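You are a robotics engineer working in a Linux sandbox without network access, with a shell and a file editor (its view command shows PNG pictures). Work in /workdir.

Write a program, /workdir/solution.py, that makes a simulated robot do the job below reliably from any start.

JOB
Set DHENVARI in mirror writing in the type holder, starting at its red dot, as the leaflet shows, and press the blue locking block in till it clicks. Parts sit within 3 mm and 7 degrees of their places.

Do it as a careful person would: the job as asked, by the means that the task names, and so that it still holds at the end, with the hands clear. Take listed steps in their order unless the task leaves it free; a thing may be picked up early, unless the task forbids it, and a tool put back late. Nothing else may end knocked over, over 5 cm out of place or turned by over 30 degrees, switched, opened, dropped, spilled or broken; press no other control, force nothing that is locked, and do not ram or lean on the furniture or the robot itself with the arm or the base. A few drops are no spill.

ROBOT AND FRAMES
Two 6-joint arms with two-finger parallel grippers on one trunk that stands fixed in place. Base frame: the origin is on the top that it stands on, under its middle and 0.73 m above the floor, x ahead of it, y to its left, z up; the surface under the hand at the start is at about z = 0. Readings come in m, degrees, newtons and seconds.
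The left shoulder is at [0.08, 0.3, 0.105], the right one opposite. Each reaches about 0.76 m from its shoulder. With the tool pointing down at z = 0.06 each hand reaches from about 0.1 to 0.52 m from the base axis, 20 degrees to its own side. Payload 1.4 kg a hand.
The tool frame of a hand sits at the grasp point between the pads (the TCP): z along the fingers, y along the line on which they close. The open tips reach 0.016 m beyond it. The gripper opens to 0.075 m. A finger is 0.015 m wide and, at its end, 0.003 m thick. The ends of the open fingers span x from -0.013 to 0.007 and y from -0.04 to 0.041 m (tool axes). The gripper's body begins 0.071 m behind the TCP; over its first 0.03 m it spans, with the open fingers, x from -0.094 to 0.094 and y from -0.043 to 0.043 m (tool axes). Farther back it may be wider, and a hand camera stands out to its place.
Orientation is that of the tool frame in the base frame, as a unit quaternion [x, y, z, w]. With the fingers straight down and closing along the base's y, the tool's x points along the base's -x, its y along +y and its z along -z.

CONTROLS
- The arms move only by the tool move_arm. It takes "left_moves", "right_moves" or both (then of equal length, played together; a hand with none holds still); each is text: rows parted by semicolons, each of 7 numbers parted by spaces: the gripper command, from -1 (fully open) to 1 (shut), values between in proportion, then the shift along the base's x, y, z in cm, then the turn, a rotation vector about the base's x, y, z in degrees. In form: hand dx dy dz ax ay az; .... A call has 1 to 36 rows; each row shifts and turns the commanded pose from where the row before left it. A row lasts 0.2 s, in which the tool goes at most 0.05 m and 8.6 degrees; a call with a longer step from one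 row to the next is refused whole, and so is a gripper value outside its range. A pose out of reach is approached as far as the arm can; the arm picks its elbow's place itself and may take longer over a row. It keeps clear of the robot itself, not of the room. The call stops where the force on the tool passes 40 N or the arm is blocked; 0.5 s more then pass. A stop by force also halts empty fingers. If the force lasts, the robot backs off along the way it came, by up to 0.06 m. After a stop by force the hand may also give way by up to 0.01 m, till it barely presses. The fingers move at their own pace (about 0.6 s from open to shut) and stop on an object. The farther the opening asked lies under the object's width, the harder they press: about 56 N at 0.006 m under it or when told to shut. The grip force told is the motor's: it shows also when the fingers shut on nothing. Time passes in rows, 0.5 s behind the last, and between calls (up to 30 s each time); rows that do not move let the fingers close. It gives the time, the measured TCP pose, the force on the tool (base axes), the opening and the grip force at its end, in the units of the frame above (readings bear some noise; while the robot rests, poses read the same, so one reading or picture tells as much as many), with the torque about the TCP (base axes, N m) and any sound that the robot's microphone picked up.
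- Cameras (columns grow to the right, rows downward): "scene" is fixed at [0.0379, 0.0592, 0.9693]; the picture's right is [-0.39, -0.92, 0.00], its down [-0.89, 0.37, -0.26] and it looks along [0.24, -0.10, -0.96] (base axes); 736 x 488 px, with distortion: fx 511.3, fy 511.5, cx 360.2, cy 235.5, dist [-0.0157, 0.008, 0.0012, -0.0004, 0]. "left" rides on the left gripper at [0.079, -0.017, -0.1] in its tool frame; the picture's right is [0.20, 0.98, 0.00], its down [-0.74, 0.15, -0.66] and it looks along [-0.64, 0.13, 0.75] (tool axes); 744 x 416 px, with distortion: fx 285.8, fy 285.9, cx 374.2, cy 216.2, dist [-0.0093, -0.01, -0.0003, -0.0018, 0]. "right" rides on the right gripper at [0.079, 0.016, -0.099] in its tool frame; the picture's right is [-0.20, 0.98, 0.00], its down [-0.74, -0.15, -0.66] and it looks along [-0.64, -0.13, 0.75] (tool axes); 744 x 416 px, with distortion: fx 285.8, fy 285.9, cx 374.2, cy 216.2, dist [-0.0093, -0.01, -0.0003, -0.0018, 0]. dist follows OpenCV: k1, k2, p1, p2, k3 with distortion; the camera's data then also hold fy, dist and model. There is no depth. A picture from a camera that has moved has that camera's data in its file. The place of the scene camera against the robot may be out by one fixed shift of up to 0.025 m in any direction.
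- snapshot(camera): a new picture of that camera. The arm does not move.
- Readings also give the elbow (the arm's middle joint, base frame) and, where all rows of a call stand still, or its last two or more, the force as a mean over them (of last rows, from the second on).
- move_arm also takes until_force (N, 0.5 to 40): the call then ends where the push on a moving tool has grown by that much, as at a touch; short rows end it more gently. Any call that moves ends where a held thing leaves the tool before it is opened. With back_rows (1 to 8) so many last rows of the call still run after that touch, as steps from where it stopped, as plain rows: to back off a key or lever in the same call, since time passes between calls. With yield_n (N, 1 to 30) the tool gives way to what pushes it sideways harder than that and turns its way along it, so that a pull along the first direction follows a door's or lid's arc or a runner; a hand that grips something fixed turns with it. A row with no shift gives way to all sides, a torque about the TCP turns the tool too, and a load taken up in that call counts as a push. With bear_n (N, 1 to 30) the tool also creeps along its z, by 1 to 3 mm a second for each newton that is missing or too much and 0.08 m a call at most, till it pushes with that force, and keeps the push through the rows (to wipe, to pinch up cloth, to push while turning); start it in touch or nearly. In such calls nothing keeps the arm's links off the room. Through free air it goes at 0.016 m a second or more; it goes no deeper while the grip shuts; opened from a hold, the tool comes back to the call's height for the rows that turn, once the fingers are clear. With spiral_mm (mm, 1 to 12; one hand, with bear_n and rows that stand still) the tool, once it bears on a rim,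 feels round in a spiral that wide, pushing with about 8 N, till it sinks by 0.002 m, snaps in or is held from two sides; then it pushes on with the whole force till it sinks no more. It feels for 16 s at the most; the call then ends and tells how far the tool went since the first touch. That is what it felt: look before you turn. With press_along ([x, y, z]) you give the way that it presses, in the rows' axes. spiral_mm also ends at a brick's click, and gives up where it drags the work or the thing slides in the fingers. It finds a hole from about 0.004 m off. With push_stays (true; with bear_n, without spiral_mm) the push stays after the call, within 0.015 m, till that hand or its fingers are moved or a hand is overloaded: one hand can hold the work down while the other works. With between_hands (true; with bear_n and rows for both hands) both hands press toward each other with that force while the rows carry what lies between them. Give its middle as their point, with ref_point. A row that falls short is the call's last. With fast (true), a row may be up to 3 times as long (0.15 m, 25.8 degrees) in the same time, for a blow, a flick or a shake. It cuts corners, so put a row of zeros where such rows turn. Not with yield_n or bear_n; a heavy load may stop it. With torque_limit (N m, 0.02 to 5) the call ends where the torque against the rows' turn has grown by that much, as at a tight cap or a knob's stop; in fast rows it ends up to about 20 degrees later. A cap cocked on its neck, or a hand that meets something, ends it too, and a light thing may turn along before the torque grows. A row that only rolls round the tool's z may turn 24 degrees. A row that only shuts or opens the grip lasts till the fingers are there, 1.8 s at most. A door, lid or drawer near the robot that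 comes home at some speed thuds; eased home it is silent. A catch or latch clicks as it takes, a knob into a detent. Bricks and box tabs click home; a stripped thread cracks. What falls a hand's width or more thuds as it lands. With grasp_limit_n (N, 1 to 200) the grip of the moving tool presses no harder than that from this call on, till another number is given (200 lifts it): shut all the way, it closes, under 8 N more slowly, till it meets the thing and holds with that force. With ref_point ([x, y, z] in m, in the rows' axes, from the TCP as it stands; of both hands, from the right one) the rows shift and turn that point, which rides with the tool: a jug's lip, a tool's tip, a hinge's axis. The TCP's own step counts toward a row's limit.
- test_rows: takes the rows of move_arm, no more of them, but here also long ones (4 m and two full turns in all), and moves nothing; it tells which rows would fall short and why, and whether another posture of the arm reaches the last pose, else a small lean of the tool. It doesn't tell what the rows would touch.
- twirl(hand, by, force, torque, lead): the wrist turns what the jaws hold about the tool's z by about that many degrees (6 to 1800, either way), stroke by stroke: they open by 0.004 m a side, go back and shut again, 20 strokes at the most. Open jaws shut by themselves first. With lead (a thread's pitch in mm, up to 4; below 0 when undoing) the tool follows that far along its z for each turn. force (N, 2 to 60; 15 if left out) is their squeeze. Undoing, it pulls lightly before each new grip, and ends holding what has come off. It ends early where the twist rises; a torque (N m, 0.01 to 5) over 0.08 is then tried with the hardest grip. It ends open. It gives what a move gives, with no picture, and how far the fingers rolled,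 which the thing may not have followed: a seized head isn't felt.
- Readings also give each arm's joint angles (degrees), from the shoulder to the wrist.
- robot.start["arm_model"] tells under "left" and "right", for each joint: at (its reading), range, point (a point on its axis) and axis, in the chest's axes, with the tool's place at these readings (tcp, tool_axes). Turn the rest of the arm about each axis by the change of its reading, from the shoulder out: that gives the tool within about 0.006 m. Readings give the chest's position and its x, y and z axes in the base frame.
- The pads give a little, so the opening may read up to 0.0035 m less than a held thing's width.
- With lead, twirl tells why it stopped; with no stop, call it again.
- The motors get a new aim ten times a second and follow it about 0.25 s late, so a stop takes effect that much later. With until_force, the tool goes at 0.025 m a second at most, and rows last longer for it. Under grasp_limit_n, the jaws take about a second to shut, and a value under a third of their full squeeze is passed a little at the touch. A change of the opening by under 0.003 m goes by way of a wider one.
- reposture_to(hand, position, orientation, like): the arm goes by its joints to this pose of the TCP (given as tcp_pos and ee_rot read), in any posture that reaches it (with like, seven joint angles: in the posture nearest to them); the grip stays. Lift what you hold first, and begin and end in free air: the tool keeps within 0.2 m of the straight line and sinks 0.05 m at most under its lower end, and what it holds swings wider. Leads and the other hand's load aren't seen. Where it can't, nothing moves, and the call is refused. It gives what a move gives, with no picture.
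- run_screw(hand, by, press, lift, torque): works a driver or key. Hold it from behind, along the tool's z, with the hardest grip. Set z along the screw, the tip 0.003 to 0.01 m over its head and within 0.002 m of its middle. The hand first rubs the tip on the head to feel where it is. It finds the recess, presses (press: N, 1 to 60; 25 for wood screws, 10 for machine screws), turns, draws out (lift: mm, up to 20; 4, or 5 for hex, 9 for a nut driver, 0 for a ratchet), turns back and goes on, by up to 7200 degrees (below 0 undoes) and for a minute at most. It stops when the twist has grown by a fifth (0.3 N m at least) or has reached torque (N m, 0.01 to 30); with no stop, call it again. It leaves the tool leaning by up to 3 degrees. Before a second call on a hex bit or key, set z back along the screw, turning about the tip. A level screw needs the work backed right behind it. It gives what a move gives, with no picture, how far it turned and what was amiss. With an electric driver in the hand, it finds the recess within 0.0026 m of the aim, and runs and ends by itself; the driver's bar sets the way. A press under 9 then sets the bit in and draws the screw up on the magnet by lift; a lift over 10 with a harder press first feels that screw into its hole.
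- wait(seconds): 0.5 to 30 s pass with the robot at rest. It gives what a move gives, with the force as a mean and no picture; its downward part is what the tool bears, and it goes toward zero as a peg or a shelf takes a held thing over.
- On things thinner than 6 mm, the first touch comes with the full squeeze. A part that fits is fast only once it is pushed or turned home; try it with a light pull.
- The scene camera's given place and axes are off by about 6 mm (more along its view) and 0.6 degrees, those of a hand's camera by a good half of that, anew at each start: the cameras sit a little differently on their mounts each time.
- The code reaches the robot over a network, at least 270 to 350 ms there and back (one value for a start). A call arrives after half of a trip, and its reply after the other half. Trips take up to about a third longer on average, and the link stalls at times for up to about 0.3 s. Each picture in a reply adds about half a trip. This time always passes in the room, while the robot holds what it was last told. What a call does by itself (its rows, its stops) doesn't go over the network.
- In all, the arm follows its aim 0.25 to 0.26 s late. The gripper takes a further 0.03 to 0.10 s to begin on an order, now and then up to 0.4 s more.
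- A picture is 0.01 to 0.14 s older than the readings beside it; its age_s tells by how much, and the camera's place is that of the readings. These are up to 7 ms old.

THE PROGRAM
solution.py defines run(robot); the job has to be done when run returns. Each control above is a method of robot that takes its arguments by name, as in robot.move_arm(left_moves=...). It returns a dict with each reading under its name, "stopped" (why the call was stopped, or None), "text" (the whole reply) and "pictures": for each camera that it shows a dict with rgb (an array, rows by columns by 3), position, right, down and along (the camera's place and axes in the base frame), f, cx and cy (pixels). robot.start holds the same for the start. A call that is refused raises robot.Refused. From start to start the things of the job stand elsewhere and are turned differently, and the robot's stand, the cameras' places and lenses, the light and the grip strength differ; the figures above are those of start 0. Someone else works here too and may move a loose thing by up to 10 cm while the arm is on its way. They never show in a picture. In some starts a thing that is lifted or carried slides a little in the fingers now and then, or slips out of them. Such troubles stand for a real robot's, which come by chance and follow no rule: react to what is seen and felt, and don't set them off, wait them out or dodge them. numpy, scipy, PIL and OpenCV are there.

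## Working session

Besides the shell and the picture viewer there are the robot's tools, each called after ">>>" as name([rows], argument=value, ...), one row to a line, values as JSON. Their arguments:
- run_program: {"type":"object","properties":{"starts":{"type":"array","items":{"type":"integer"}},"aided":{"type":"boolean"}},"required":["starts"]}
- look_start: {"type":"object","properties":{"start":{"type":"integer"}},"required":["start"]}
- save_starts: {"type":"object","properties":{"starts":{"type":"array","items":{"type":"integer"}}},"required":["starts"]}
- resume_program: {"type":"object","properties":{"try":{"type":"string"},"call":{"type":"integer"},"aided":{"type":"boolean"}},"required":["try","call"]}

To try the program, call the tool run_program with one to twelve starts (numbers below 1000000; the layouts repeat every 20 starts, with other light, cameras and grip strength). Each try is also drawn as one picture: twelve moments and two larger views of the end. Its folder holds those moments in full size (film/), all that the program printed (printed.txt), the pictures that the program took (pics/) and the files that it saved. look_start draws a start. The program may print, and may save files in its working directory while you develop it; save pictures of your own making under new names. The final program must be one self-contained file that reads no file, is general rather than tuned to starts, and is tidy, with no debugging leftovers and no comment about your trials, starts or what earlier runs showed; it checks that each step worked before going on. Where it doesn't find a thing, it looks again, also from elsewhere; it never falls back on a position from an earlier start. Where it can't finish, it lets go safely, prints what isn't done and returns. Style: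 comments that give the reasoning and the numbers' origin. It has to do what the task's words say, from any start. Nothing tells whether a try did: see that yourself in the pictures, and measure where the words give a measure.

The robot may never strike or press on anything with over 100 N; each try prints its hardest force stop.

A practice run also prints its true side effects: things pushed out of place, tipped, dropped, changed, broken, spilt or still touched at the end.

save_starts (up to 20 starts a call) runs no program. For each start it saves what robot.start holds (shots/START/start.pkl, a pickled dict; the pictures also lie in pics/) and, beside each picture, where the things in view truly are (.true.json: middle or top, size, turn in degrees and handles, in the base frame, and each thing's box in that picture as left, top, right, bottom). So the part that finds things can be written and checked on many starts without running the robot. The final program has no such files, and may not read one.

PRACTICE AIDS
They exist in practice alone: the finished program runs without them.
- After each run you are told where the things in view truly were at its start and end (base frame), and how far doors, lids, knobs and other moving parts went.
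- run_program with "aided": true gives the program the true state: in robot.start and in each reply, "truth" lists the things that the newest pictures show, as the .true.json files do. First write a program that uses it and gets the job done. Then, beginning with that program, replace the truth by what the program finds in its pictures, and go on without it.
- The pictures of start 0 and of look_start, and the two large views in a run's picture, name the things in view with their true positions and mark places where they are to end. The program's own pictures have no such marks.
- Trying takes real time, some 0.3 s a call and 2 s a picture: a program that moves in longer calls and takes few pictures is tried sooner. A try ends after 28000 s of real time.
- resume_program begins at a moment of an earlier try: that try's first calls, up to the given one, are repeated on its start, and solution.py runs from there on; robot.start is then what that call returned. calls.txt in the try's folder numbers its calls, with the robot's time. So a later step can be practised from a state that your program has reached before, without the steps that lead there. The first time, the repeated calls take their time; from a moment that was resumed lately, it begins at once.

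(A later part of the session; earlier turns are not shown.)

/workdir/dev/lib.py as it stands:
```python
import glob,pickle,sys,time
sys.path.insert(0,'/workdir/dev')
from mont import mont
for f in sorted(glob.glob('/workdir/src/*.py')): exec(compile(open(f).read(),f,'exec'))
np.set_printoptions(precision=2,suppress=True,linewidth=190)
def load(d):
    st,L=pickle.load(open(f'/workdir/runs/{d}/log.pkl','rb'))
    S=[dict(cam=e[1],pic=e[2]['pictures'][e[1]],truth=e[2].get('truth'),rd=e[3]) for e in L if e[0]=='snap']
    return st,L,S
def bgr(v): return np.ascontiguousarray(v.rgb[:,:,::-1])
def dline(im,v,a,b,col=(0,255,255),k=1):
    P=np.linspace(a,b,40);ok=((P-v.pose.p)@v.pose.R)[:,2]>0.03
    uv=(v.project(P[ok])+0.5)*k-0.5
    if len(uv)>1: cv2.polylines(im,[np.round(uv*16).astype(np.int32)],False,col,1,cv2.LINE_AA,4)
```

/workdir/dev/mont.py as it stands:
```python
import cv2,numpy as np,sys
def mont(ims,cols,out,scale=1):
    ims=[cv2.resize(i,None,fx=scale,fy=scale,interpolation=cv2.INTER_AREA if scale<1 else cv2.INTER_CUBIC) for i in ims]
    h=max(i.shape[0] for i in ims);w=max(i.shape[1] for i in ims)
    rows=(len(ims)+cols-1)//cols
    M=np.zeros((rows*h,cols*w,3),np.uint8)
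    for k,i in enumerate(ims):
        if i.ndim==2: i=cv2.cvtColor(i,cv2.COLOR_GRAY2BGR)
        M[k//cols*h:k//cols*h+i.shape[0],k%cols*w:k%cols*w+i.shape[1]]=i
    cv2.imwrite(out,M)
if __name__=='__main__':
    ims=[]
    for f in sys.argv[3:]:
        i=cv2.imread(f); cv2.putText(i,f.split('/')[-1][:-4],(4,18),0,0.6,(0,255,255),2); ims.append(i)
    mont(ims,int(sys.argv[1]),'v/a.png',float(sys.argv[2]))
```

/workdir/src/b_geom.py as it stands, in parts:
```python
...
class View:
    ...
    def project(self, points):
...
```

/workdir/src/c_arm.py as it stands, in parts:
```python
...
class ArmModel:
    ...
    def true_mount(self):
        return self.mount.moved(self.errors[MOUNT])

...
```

View /workdir/v/a.png

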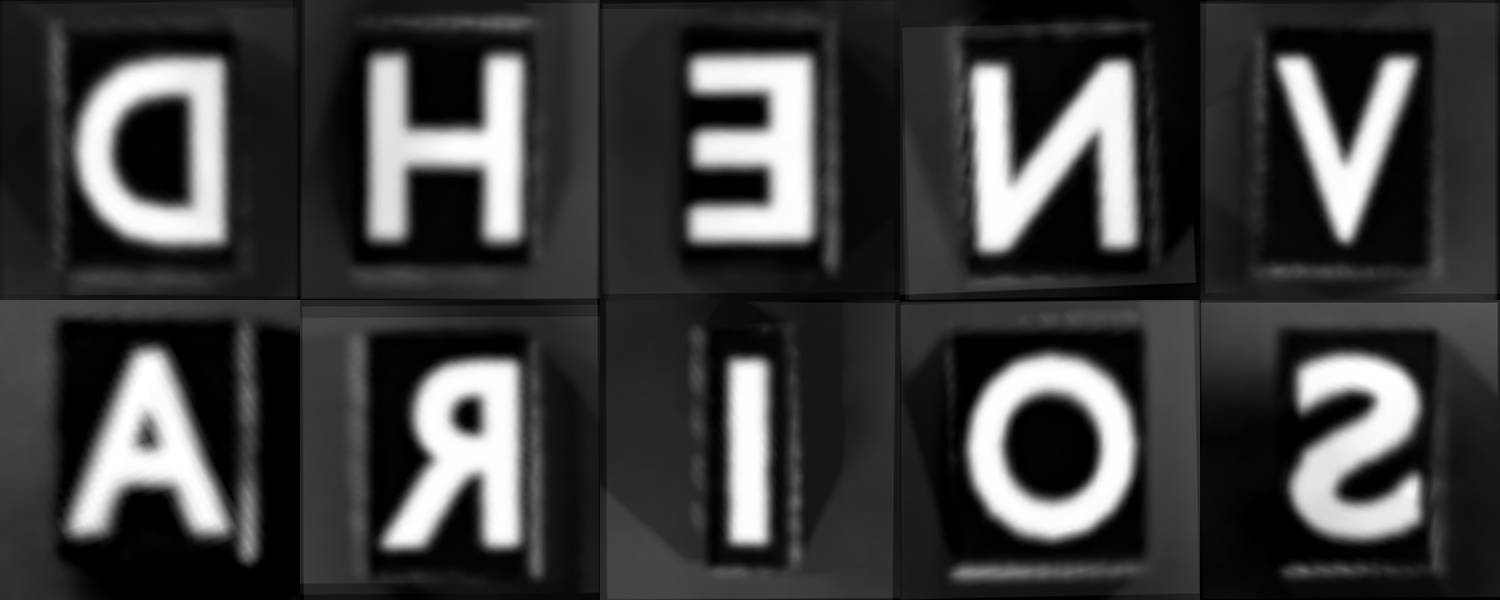

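```bash
cd /workdir; export OMP_NUM_THREADS=1 OPENBLAS_NUM_THREADS=1; cat > dev/t4.py <<'EOF'
from lib import *
TT=pickle.load(open('dev/tmpl.pkl','rb'))
for L,t in TT.items():
    m=(t>.52).astype(np.uint8);n,lab,st,c=cv2.connectedComponentsWithStats(m);m=(lab==1+np.argmax(st[1:,4])).astype(np.uint8)
    cs,_=cv2.findContours(m,cv2.RETR_CCOMP,cv2.CHAIN_APPROX_NONE)
    ys,xs=np.nonzero(m);cx=(xs.min()+xs.max())/2;cy=(ys.min()+ys.max())/2
    print(L,[[(round((x-cx)/10,1),round((cy-y)/10,1)) for x,y in cv2.approxPolyDP(c,3.5,True)[:,0].tolist()] for c in cs])
ALL=pickle.load(open('dev/all.pkl','rb'));ims=[]
for d,h,m,S in ALL:
    med=np.median([s['v'].rgb.mean(-1) for s in S[:6]],0).astype(np.float32)
    v=S[0]['v'].at(m.true_mount());op=S[0]['rd'][h+'_opening']
    for sg in(-1,1):
        uv=v.project([0,sg*(op/2+.001),.016]);c=cv2.resize(cv2.getRectSubPix(med,(41,41),tuple(uv)),None,fx=6,fy=6,interpolation=cv2.INTER_CUBIC)
        c=cv2.cvtColor(np.clip(c*1.8,0,255).astype(np.uint8),cv2.COLOR_GRAY2BGR);cv2.circle(c,(123,123),3,(0,0,255),-1);ims.append(c)
    print(h,np.sqrt(np.diag(m.covariance))[MOUNT][:3]*1e3)
mont(ims,4,'v/a.png')
EOF
python dev/t4.py | sed 's/np.float64(\([-0-9.]*\))/\1/g'
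```

```text
d [[(-2.3, 6.6), (-4.3, 5.0), (-5.6, 2.4), (-5.9, -0.4), (-5.1, -3.4), (-4.2, -4.8), (-1.9, -6.8), (0.6, -7.4), (5.6, -7.2), (5.7, 7.0), (0.7, 7.4)], [(-0.6, 4.2), (2.5, 4.6), (3.2, 4.0), (3.3, -4.0), (2.9, -4.4), (-0.8, -4.0), (-2.7, -2.2), (-3.0, 1.4), (-2.1, 3.2)]]
h [[(-5.7, 7.2), (-6.1, 5.0), (-5.9, -7.0), (-4.0, -7.2), (-3.5, -6.8), (-3.0, -1.4), (1.1, -1.4), (3.0, -1.8), (3.2, -7.0), (5.5, -7.2), (6.0, -2.8), (5.8, 7.2), (3.3, 7.0), (3.1, 2.2), (2.5, 1.4), (-2.9, 1.6), (-3.4, 2.8), (-3.4, 6.8), (-3.9, 7.4)]]
e [[(-4.4, 7.2), (-4.8, 6.6), (-4.4, 4.6), (0.9, 4.6), (1.5, 3.6), (1.5, 2.0), (0.9, 1.4), (-4.3, 1.2), (-4.4, -1.2), (1.1, -1.4), (1.5, -4.2), (0.7, -4.6), (-4.4, -4.8), (-4.9, -5.2), (-4.7, -7.2), (4.5, -7.2), (4.9, -6.2), (4.7, 7.0), (4.2, 7.4)]]
n [[(6.0, 7.4), (4.6, 7.6), (3.6, 7.1), (-3.0, -1.6), (-3.6, -0.8), (-3.8, 6.8), (-4.6, 7.3), (-6.4, 7.0), (-5.8, -7.4), (-4.8, -7.6), (-3.4, -7.0), (3.2, 1.7), (3.6, 1.4), (4.0, -6.8), (5.6, -7.2), (6.4, -6.7)]]
v [[(-5.1, 7.3), (-5.4, 6.3), (-0.8, -6.8), (0.0, -7.3), (2.1, -2.7), (5.3, 7.0), (4.1, 7.3), (2.9, 6.7), (0.5, 0.0), (-0.3, -0.7), (-3.0, 6.8)]]
a [[(-0.6, 7.2), (-2.8, 3.2), (-6.2, -6.8), (-5.6, -7.4), (-3.6, -6.8), (-2.2, -3.8), (-0.6, -3.2), (2.0, -3.6), (3.8, -7.2), (6.0, -7.2), (6.2, -6.0), (1.0, 7.2)], [(0.0, 1.8), (0.6, 0.4), (0.4, -0.4), (-0.8, -0.0), (-0.6, 1.4)]]
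r [[(5.0, 7.3), (-0.1, 7.2), (-2.3, 5.6), (-3.0, 2.7), (-1.6, -0.7), (-5.0, -6.0), (-5.1, -7.4), (-2.4, -7.3), (1.6, -1.7), (2.5, -2.2), (2.8, -7.1), (4.3, -7.4), (5.3, -7.0)], [(1.2, 4.6), (2.0, 4.6), (2.5, 3.8), (2.5, 2.1), (1.9, 1.5), (0.0, 2.6), (0.2, 3.9)]]
i [[(-1.0, 7.4), (-1.6, 6.6), (-1.4, -6.8), (0.8, -7.4), (1.4, -7.0), (1.6, -5.2), (1.4, 6.8), (0.8, 7.4)]]
o [[(-0.4, 7.3), (-3.2, 6.5), (-5.2, 4.7), (-6.3, 2.4), (-6.6, -1.0), (-6.1, -3.2), (-4.5, -5.5), (-2.4, -6.9), (0.6, -7.3), (3.1, -6.5), (5.1, -4.8), (6.4, -2.1), (6.6, 0.7), (6.2, 2.9), (4.3, 5.7), (2.4, 6.9)], [(-0.6, 4.4), (2.3, 3.6), (3.9, 1.0), (3.4, -2.5), (0.7, -4.4), (-1.1, -4.3), (-2.3, -3.6), (-3.9, -0.8), (-3.3, 2.6), (-2.3, 3.7)]]
s [[(-3.9, 6.6), (-4.6, 5.6), (-4.2, 3.0), (-0.4, 4.6), (1.1, 4.2), (1.6, 3.4), (0.7, 2.2), (-3.9, -0.4), (-5.1, -3.2), (-4.4, -5.2), (-3.3, -6.4), (-0.4, -7.2), (2.0, -7.2), (4.7, -6.2), (5.1, -5.6), (4.9, -2.6), (1.2, -4.6), (-0.7, -4.6), (-1.7, -3.8), (-0.9, -2.2), (4.3, 1.0), (5.1, 3.0), (4.4, 5.4), (3.5, 6.2), (0.6, 7.2), (-1.7, 7.2)]]
left [0.26 0.76 1.63]
right [0.23 0.77 2.2 ]
left [0.26 0.75 1.64]
right [0.25 0.73 2.22]
left [0.24 0.75 1.57]
right [0.26 0.77 2.22]
```

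View /workdir/v/a.png

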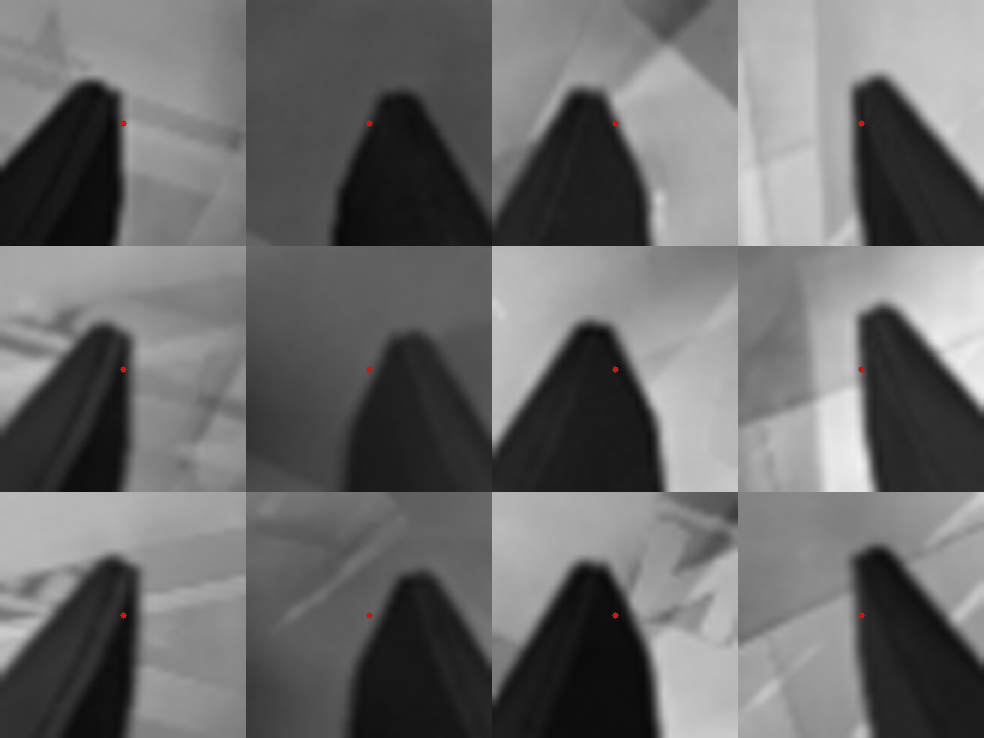

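```bash
cd /workdir; ls -la . src dev runs; cat src/a_head.py src/b_geom.py
```

```text
.:
total 48
drwxr-xr-x  9 agent agent 4096 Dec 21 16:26 .
drwxr-xr-x 22 root  root  4096 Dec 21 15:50 ..
drwxr-xr-x  2 agent agent 4096 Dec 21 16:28 dev
drwxr-xr-x  2 agent agent 4096 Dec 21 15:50 pics
drwxr-xr-x 11 agent agent 4096 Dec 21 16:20 runs
drwxr-xr-x 22 agent agent 4096 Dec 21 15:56 shots
-rw-r--r--  1 agent agent 5117 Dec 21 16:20 solution.py
drwxr-xr-x  2 agent agent 4096 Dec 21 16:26 src
drwxr-xr-x  3 agent agent 4096 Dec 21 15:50 start0
drwxr-xr-x  2 agent agent 4096 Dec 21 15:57 v

dev:
total 257168
drwxr-xr-x 2 agent agent      4096 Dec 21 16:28 .
drwxr-xr-x 9 agent agent      4096 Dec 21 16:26 ..
-rw-r--r-- 1 agent agent 260944389 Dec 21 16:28 all.pkl
-rw-r--r-- 1 agent agent      1238 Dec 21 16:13 an2.py
-rw-r--r-- 1 agent agent       844 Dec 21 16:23 an4.py
-rw-r--r-- 1 agent agent      3330 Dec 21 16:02 base.py
-rw-r--r-- 1 agent agent      1032 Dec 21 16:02 e1.py
-rw-r--r-- 1 agent agent       684 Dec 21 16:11 e2.py
-rw-r--r-- 1 agent agent      1663 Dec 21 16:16 e3.py
-rw-r--r-- 1 agent agent      1787 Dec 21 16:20 e4.py
-rw-r--r-- 1 agent agent       868 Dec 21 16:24 fing.py
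-rw-r--r-- 1 agent agent      2829 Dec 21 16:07 fit1.py
-rw-r--r-- 1 agent agent      2749 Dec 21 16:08 fit2.py
-rw-r--r-- 1 agent agent      1425 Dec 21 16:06 geo.py
-rw-r--r-- 1 agent agent      1397 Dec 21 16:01 kin0.py
-rw-r--r-- 1 agent agent       371 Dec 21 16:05 ld.py
-rw-r--r-- 1 agent agent       729 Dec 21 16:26 lib.py
-rw-r--r-- 1 agent agent       735 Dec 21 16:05 mont.py
-rw-r--r-- 1 agent agent      1782 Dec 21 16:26 t1.py
-rw-r--r-- 1 agent agent      1278 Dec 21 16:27 t2.py
-rw-r--r-- 1 agent agent      1551 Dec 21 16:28 t3.py
-rw-r--r-- 1 agent agent      1063 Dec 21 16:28 t4.py
-rw-r--r-- 1 agent agent   2304602 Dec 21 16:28 tmpl.pkl

runs:
total 44
drwxr-xr-x 11 agent agent 4096 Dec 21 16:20 .
drwxr-xr-x  9 agent agent 4096 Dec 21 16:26 ..
drwxr-xr-x  4 agent agent 4096 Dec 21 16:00 002_start0
drwxr-xr-x  4 agent agent 4096 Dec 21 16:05 003_start0
drwxr-xr-x  4 agent agent 4096 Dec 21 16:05 003_start11
drwxr-xr-x  4 agent agent 4096 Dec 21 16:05 003_start18
drwxr-xr-x  4 agent agent 4096 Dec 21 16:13 004_start0
drwxr-xr-x  4 agent agent 4096 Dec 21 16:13 004_start11
drwxr-xr-x  4 agent agent 4096 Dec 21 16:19 005_start11
drwxr-xr-x  4 agent agent 4096 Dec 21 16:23 006_start11
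drwxr-xr-x  4 agent agent 4096 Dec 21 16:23 006_start4

src:
total 36
drwxr-xr-x 2 agent agent  4096 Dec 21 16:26 .
drwxr-xr-x 9 agent agent  4096 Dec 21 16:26 ..
-rw-r--r-- 1 agent agent   736 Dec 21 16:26 a_head.py
-rw-r--r-- 1 agent agent 13029 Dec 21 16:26 b_geom.py
-rw-r--r-- 1 agent agent  6553 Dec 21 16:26 c_arm.py
import copy
import itertools

import cv2
import numpy as np
from scipy.spatial.transform import Rotation

MM = 0.001
DEG = np.pi / 180
UP = np.array([0.0, 0.0, 1.0])
HANDS = ("left", "right")

# ------------------------------------------------------------------------------- the kit
# All planning is done in the kit's frame: origin on the table under the middle of the slot,
# x toward the handle, y away from the red dot. Sizes are measured on the kit itself.
HOLDER_TOP = 34 * MM
HOLDER_HALF = (40 * MM, 86.5 * MM)
SLOT_HALF = (10.7 * MM, 64.5 * MM)
SLOT_FLOOR = 24 * MM
RED_DOT = np.array([0.0, -75.5 * MM, HOLDER_TOP])
BOARD_TOP = 12 * MM
BOARD_X = (-90 * MM, 170 * MM)
BOARD_HALF_Y = 360 * MM
RAIL_X = 162 * MM
RAIL_TOP = 36 * MM


# ------------------------------------------------------------------------------- geometry
def rot(vector):
    return cv2.Rodrigues(np.asarray(vector, float))[0]


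def rot_z(angle):
    return rot([0, 0, angle])


def rotvec(matrix):
    return Rotation.from_matrix(matrix).as_rotvec()


def cross_matrix(v):
    return np.array([[0, -v[2], v[1]], [v[2], 0, -v[0]], [-v[1], v[0], 0]])


def norm(v):
    return np.linalg.norm(v, axis=-1)


class Pose:
    """A rigid frame: position p and axes R (as columns)."""

    def __init__(self, p=(0, 0, 0), R=None):
        self.p = np.array(p, float)
        self.R = np.eye(3) if R is None else np.array(R, float)

    def __mul__(self, other):
        return Pose(self.p + self.R @ other.p, self.R @ other.R)

    def inverse(self):
        return Pose(-self.R.T @ self.p, self.R.T)

    def apply(self, points):
        return np.asarray(points) @ self.R.T + self.p

    def shifted(self, by):
        return Pose(self.p + by, self.R)

    def moved(self, twist):
        """Shifted by twist[:3] and turned about its own origin by twist[3:] (outer axes)."""
        return Pose(self.p + twist[:3], rot(twist[3:]) @ self.R)

    def minus(self, other):
        """The twist that moves other onto this pose."""
        return np.r_[self.p - other.p, rotvec(self.R @ other.R.T)]


def pointing_down(yaw, tilt=0.0):
    """Tool axes: fingers down, the camera on the side opposite to yaw, raised by tilt."""
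    return rot_z(yaw) @ np.diag([-1.0, 1.0, -1.0]) @ rot([0, tilt, 0])


def corners(size):
    return np.array(list(itertools.product((-0.5, 0.5), repeat=3))) * size


def sample(image, pixels):
    """Bilinear values of an image at an array of (column, row) places."""
    flat = pixels.reshape(-1, 2).astype(np.float32)
    count = len(flat)
    grid = np.pad(flat, ((0, -count % 1024), (0, 0))).reshape(-1, 1024, 2)
    values = cv2.remap(image, grid, None, cv2.INTER_LINEAR, borderMode=cv2.BORDER_REPLICATE)
    return values.reshape((-1,) + image.shape[2:])[:count].reshape(pixels.shape[:-1] + image.shape[2:])


# ------------------------------------------------------------------------------- pictures
# Sections through a finger in tool axes: z, x from, x to, thickness (from its outline in the
# hand cameras' pictures). The body behind the fingers follows the data sheet.
FINGER_SECTIONS = np.array([(16, -5, 3, 2), (0, -12, 6, 6), (-30, -40, 7, 16),
                            (-52, -80, 7, 27), (-66, -90, 7, 27)]) * MM
BODY_BOX = np.array([(-94, 2), (-46, 46), (-101, -68)]) * MM


def gripper_hulls(opening):
    """Corner points (tool axes) of the two fingers and of the body."""
    fingers = [np.array([(x, side * (opening / 2 + y), z) for z, x0, x1, thick in FINGER_SECTIONS
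                         for x in (x0, x1) for y in (0, thick)]) for side in (-1, 1)]
    return fingers + [np.array(list(itertools.product(*BODY_BOX)))]


class View:
    """One picture with its lens and the camera's pose (x right, y down, z along the view)."""

    def __init__(self, picture):
        self.rgb = np.asarray(picture["rgb"])
        self.focal = np.array([picture["f"], picture.get("fy", picture["f"])])
        self.middle = np.array([picture["cx"], picture["cy"]])
        self.dist = np.array(picture.get("dist", np.zeros(5)), float)
        axes = np.array([picture["right"], picture["down"], picture["along"]]).T
        self.pose = Pose(picture["position"], Rotation.from_matrix(axes).as_matrix())
        self.free = np.ones(self.rgb.shape[:2], np.float32)   # 0 where the gripper hides the view

    def at(self, pose):
        other = copy.copy(self)
        other.pose = pose
        return other

    def log_colour(self):
        """Logarithms make contrasts independent of the light; the offset tames dark grain."""
        return np.log(self.rgb.astype(np.float32) + 16)

    def project(self, points):
        local = (np.asarray(points) - self.pose.p) @ self.pose.R
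        depth = np.maximum(local[..., 2], 1e-3)
        x, y = local[..., 0] / depth, local[..., 1] / depth
        r2 = np.minimum(x * x + y * y, 2.6)   # the lens model holds only out to the corners
        k1, k2, p1, p2 = self.dist[:4]
        radial = 1 + k1 * r2 + k2 * r2 * r2
        bent = np.stack([x * radial + 2 * p1 * x * y + p2 * (r2 + 2 * x * x),
                         y * radial + p1 * (r2 + 2 * y * y) + 2 * p2 * x * y], -1)
        return np.clip(bent * self.focal + self.middle, -4000, 4000)

    def rays(self, pixels):
        pixels = np.asarray(pixels, float)
        scaled = ((pixels - self.middle) / self.focal).reshape(-1, 1, 2)
        flat = cv2.undistortPoints(scaled, np.eye(3), self.dist).reshape(pixels.shape)
        return np.concatenate([flat, np.ones(pixels.shape[:-1] + (1,))], -1) @ self.pose.R.T

    def on_plane(self, pixels, height):
        """Where the pixels' rays meet a level plane (very far off for rays that rise)."""
        rays = self.rays(pixels)
        return self.pose.p + rays * ((height - self.pose.p[2]) / np.minimum(rays[..., 2:], -1e-3))

    def sees(self, points, margin=3):
        pixels = self.project(points)
        size = np.array(self.rgb.shape[1::-1])
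        inside = ((pixels >= margin) & (pixels <= size - 1 - margin)).all(-1)
        ahead = (np.asarray(points) - self.pose.p) @ self.pose.R[:, 2] > 0.02
        return inside & ahead & (sample(self.free, pixels) > 0.5)

    def hide(self, points, grow=0):
        """Marks the outline of a convex thing as hidden."""
        hull = cv2.convexHull(np.round(self.project(points)).astype(np.int32))
        cv2.fillConvexPoly(self.free, hull, 0)
        if grow:
            cv2.polylines(self.free, [hull], True, 0, 2 * grow)

    def pixel_rates(self, points):
        """How the points' pixels change with a twist of the camera: (points, 2, 6)."""
        step = 1e-4
        here = self.project(points)
        return np.stack([self.at(self.pose.moved(step * unit)).project(points) - here
                         for unit in np.eye(6)], -1) / step


def find_red_dots(view):
    """Pixels of round, pure red spots (the handle is browner and long)."""
    red, green, blue = np.moveaxis(view.rgb.astype(np.float32), -1, 0)
    mask = (red > 1.35 * green) & (red > 50) & (np.abs(green - blue) < 0.15 * red)
    mask = cv2.morphologyEx(mask.astype(np.uint8), cv2.MORPH_OPEN, np.ones((3, 3)))
    count, labels, stats, centres = cv2.connectedComponentsWithStats(mask)
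    dots = []
    for i in range(1, count):
        if 15 < stats[i, cv2.CC_STAT_AREA] < 1500:
            outline = view.on_plane(np.argwhere(labels == i)[:, ::-1], HOLDER_TOP)[:, :2]
            # A disc's radius is twice the spread of its points; the dot's is 5.5 mm.
            radii = 2 * np.sqrt(np.maximum(np.linalg.eigvalsh(np.cov(outline.T)), 0))
            if radii[0] > 3.8 * MM and radii[1] < 7.2 * MM:
                dots.append(centres[i])
    return dots


def kit_edges(camera):
    """The kit's straight edges that a camera at this place can see: (from, to)."""
    hx, hy = HOLDER_HALF
    sx, sy = SLOT_HALF
    edges = []
    for s in (-1, 1):
        edges += [((s * hx, -hy, HOLDER_TOP), (s * hx, hy, HOLDER_TOP)),
                  ((-hx, s * hy, HOLDER_TOP), (hx, s * hy, HOLDER_TOP)),
                  ((s * sx, -hy, HOLDER_TOP), (s * sx, hy, HOLDER_TOP)),
                  ((-sx, s * sy, HOLDER_TOP), (sx, s * sy, HOLDER_TOP)),
                  ((BOARD_X[0], s * BOARD_HALF_Y, BOARD_TOP), (RAIL_X, s * BOARD_HALF_Y, BOARD_TOP))]
        if s * camera[0] > hx + 0.02:
            edges.append(((s * hx, -hy, BOARD_TOP), (s * hx, hy, BOARD_TOP)))
        if s * camera[1] > hy + 0.02:
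            edges.append(((-hx, s * hy, BOARD_TOP), (hx, s * hy, BOARD_TOP)))
    along_y = [(BOARD_X[0], BOARD_TOP), (BOARD_X[1], RAIL_TOP)]
    if camera[0] < RAIL_X - 0.02:
        along_y += [(RAIL_X, BOARD_TOP), (RAIL_X, RAIL_TOP)]
    edges += [((x, -BOARD_HALF_Y, z), (x, BOARD_HALF_Y, z)) for x, z in along_y]
    return np.array(edges)


def edge_pieces(view, edges, length):
    """Cuts edges into visible pieces of about that many pixels: middles, normals, edge numbers."""
    middles, normals, owners = [], [], []
    for number, (start, end) in enumerate(edges):
        points = np.linspace(start, end, 200)
        pixels = view.project(points)
        seen = view.sees(points, 6) & (norm(points - view.pose.p) < 0.45)
        steps = norm(np.diff(pixels, axis=0)) * (seen[1:] & seen[:-1])
        way = np.cumsum(steps)
        count = int(way[-1] / length)
        for i in np.searchsorted(way, (np.arange(count) + 0.5) * way[-1] / max(count, 1)):
            along = (pixels[i + 1] - pixels[i]) / steps[i]
            middles.append(points[i])
            normals.append((-along[1], along[0]))
            owners.append(number)
    return np.reshape(middles, (-1, 3)), np.reshape(normals, (-1, 2)), np.array(owners, int)


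def edge_peaks(view, image, pixels, normals, reach, length=12, keep=5):
    """Offsets along the normals, and strengths (0 to 1), of the best edges near the pixels.

    The blurred square of the gradient peaks on steps and on the middle of thin seams alike."""
    offsets = np.arange(-reach - 3, reach + 3.01, 0.5)
    along = np.linspace(-length / 2, length / 2, 7)[:, None] * normals[:, None, ::-1] * (1, -1)
    across = pixels[:, None] + offsets[:, None] * normals[:, None]
    profile = sample(image, across[:, :, None] + along[:, None]).mean(2)
    energy = (np.gradient(profile, 0.5, axis=1) ** 2).mean(-1).astype(np.float32)
    energy = np.sqrt(cv2.GaussianBlur(energy, (13, 1), 2.2))
    before, here, after = energy[:, :-2], energy[:, 1:-1], energy[:, 2:]
    size = np.array(view.rgb.shape[1::-1])
    usable = (sample(view.free, across) > 0.5) & ((across > 1) & (across < size - 2)).all(-1)
    peak = (here > before) & (here >= after) & (np.abs(offsets[1:-1]) <= reach) & usable[:, 1:-1]
    # Grain gives gradients near 0.006 a pixel, the faintest true edges about 0.03.
    strength = np.where(peak, here ** 2 / (here ** 2 + 0.025 ** 2), 0)
    place = offsets[1:-1] + 0.25 * (after - before) / np.maximum(2 * here - before - after, 1e-9)
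    best = np.argsort(-here * peak, axis=1)[:, :keep]
    return np.take_along_axis(place, best, 1), np.take_along_axis(strength, best, 1)


def match_edges(rates, offsets, strengths, starts, prior_mean, prior_info, widths):
    """Fits several guesses to the edge peaks by soft assignment with a narrowing window.

    Returns the best guess, its score, and each piece's weight and matched offset."""
    x = np.array(starts, float)
    for width in widths:
        miss = offsets - (x @ rates.T)[:, :, None]
        vote = strengths * np.exp(-0.5 * (miss / width) ** 2)
        total = vote.sum(-1)
        weight = total / (total + 0.15) / width ** 2
        target = (vote * offsets).sum(-1) / (total + 1e-9)
        info = (weight[:, None] * rates.T) @ rates + prior_info
        x = np.linalg.solve(info, ((weight * target) @ rates + prior_info @ prior_mean)[..., None])[..., 0]
    off_prior = x - prior_mean
    scores = vote.max(-1).sum(-1) - 0.5 * ((off_prior @ prior_info) * off_prior).sum(-1)
    best = np.argmax(scores)
    return x[best], scores[best], weight[best] * widths[-1] ** 2, target[best]


def fit_kit(view, covariance):
    """Finds the camera's pose from the kit's edges, given a guess with this covariance.

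    Returns the pose, the information matrix of the edges alone, the pose's offset that they
    ask for (as information vector) and the share of the edges that matched; or None."""
    image, guess = view.log_colour(), view.pose
    prior_info = np.linalg.inv(covariance)
    random = np.random.default_rng(0)
    for stage in range(3):
        points, normals, owners = edge_pieces(view, kit_edges(view.pose.p), 14)
        if len(points) < 12:
            return None
        rates = np.einsum("ni,nij->nj", normals, view.pixel_rates(points))
        spread = np.sqrt(np.percentile(((rates @ covariance) * rates).sum(1), 80))
        reach = (np.clip(3.5 * spread, 5, 45), 5, 3)[stage]
        offsets, strengths = edge_peaks(view, image, view.project(points), normals, reach,
                                        keep=int(3 + reach / 6))
        starts, widths = np.zeros((1, 6)), [1.2, 1.0, 0.8, 0.8, 0.8]
        if stage == 0:
            starts = random.multivariate_normal(np.zeros(6), covariance, int(np.clip(25 * spread, 20, 400)))
            widths = np.geomspace(np.clip(spread / 2, 1.5, 5), 1.2, 12)
        twist, _, weight, target = match_edges(rates, offsets, strengths, starts,
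                                               guess.minus(view.pose), prior_info, widths)
        view = view.at(view.pose.moved(twist))
    # The pieces of one edge share its errors (bevels, glints), so they count as about four.
    shared = weight / (1 + np.bincount(owners, weight)[owners] / 4) / 0.5 ** 2
    info = (shared * rates.T) @ rates
    return view.pose, info, (shared * (target - rates @ twist)) @ rates, weight.mean()
```

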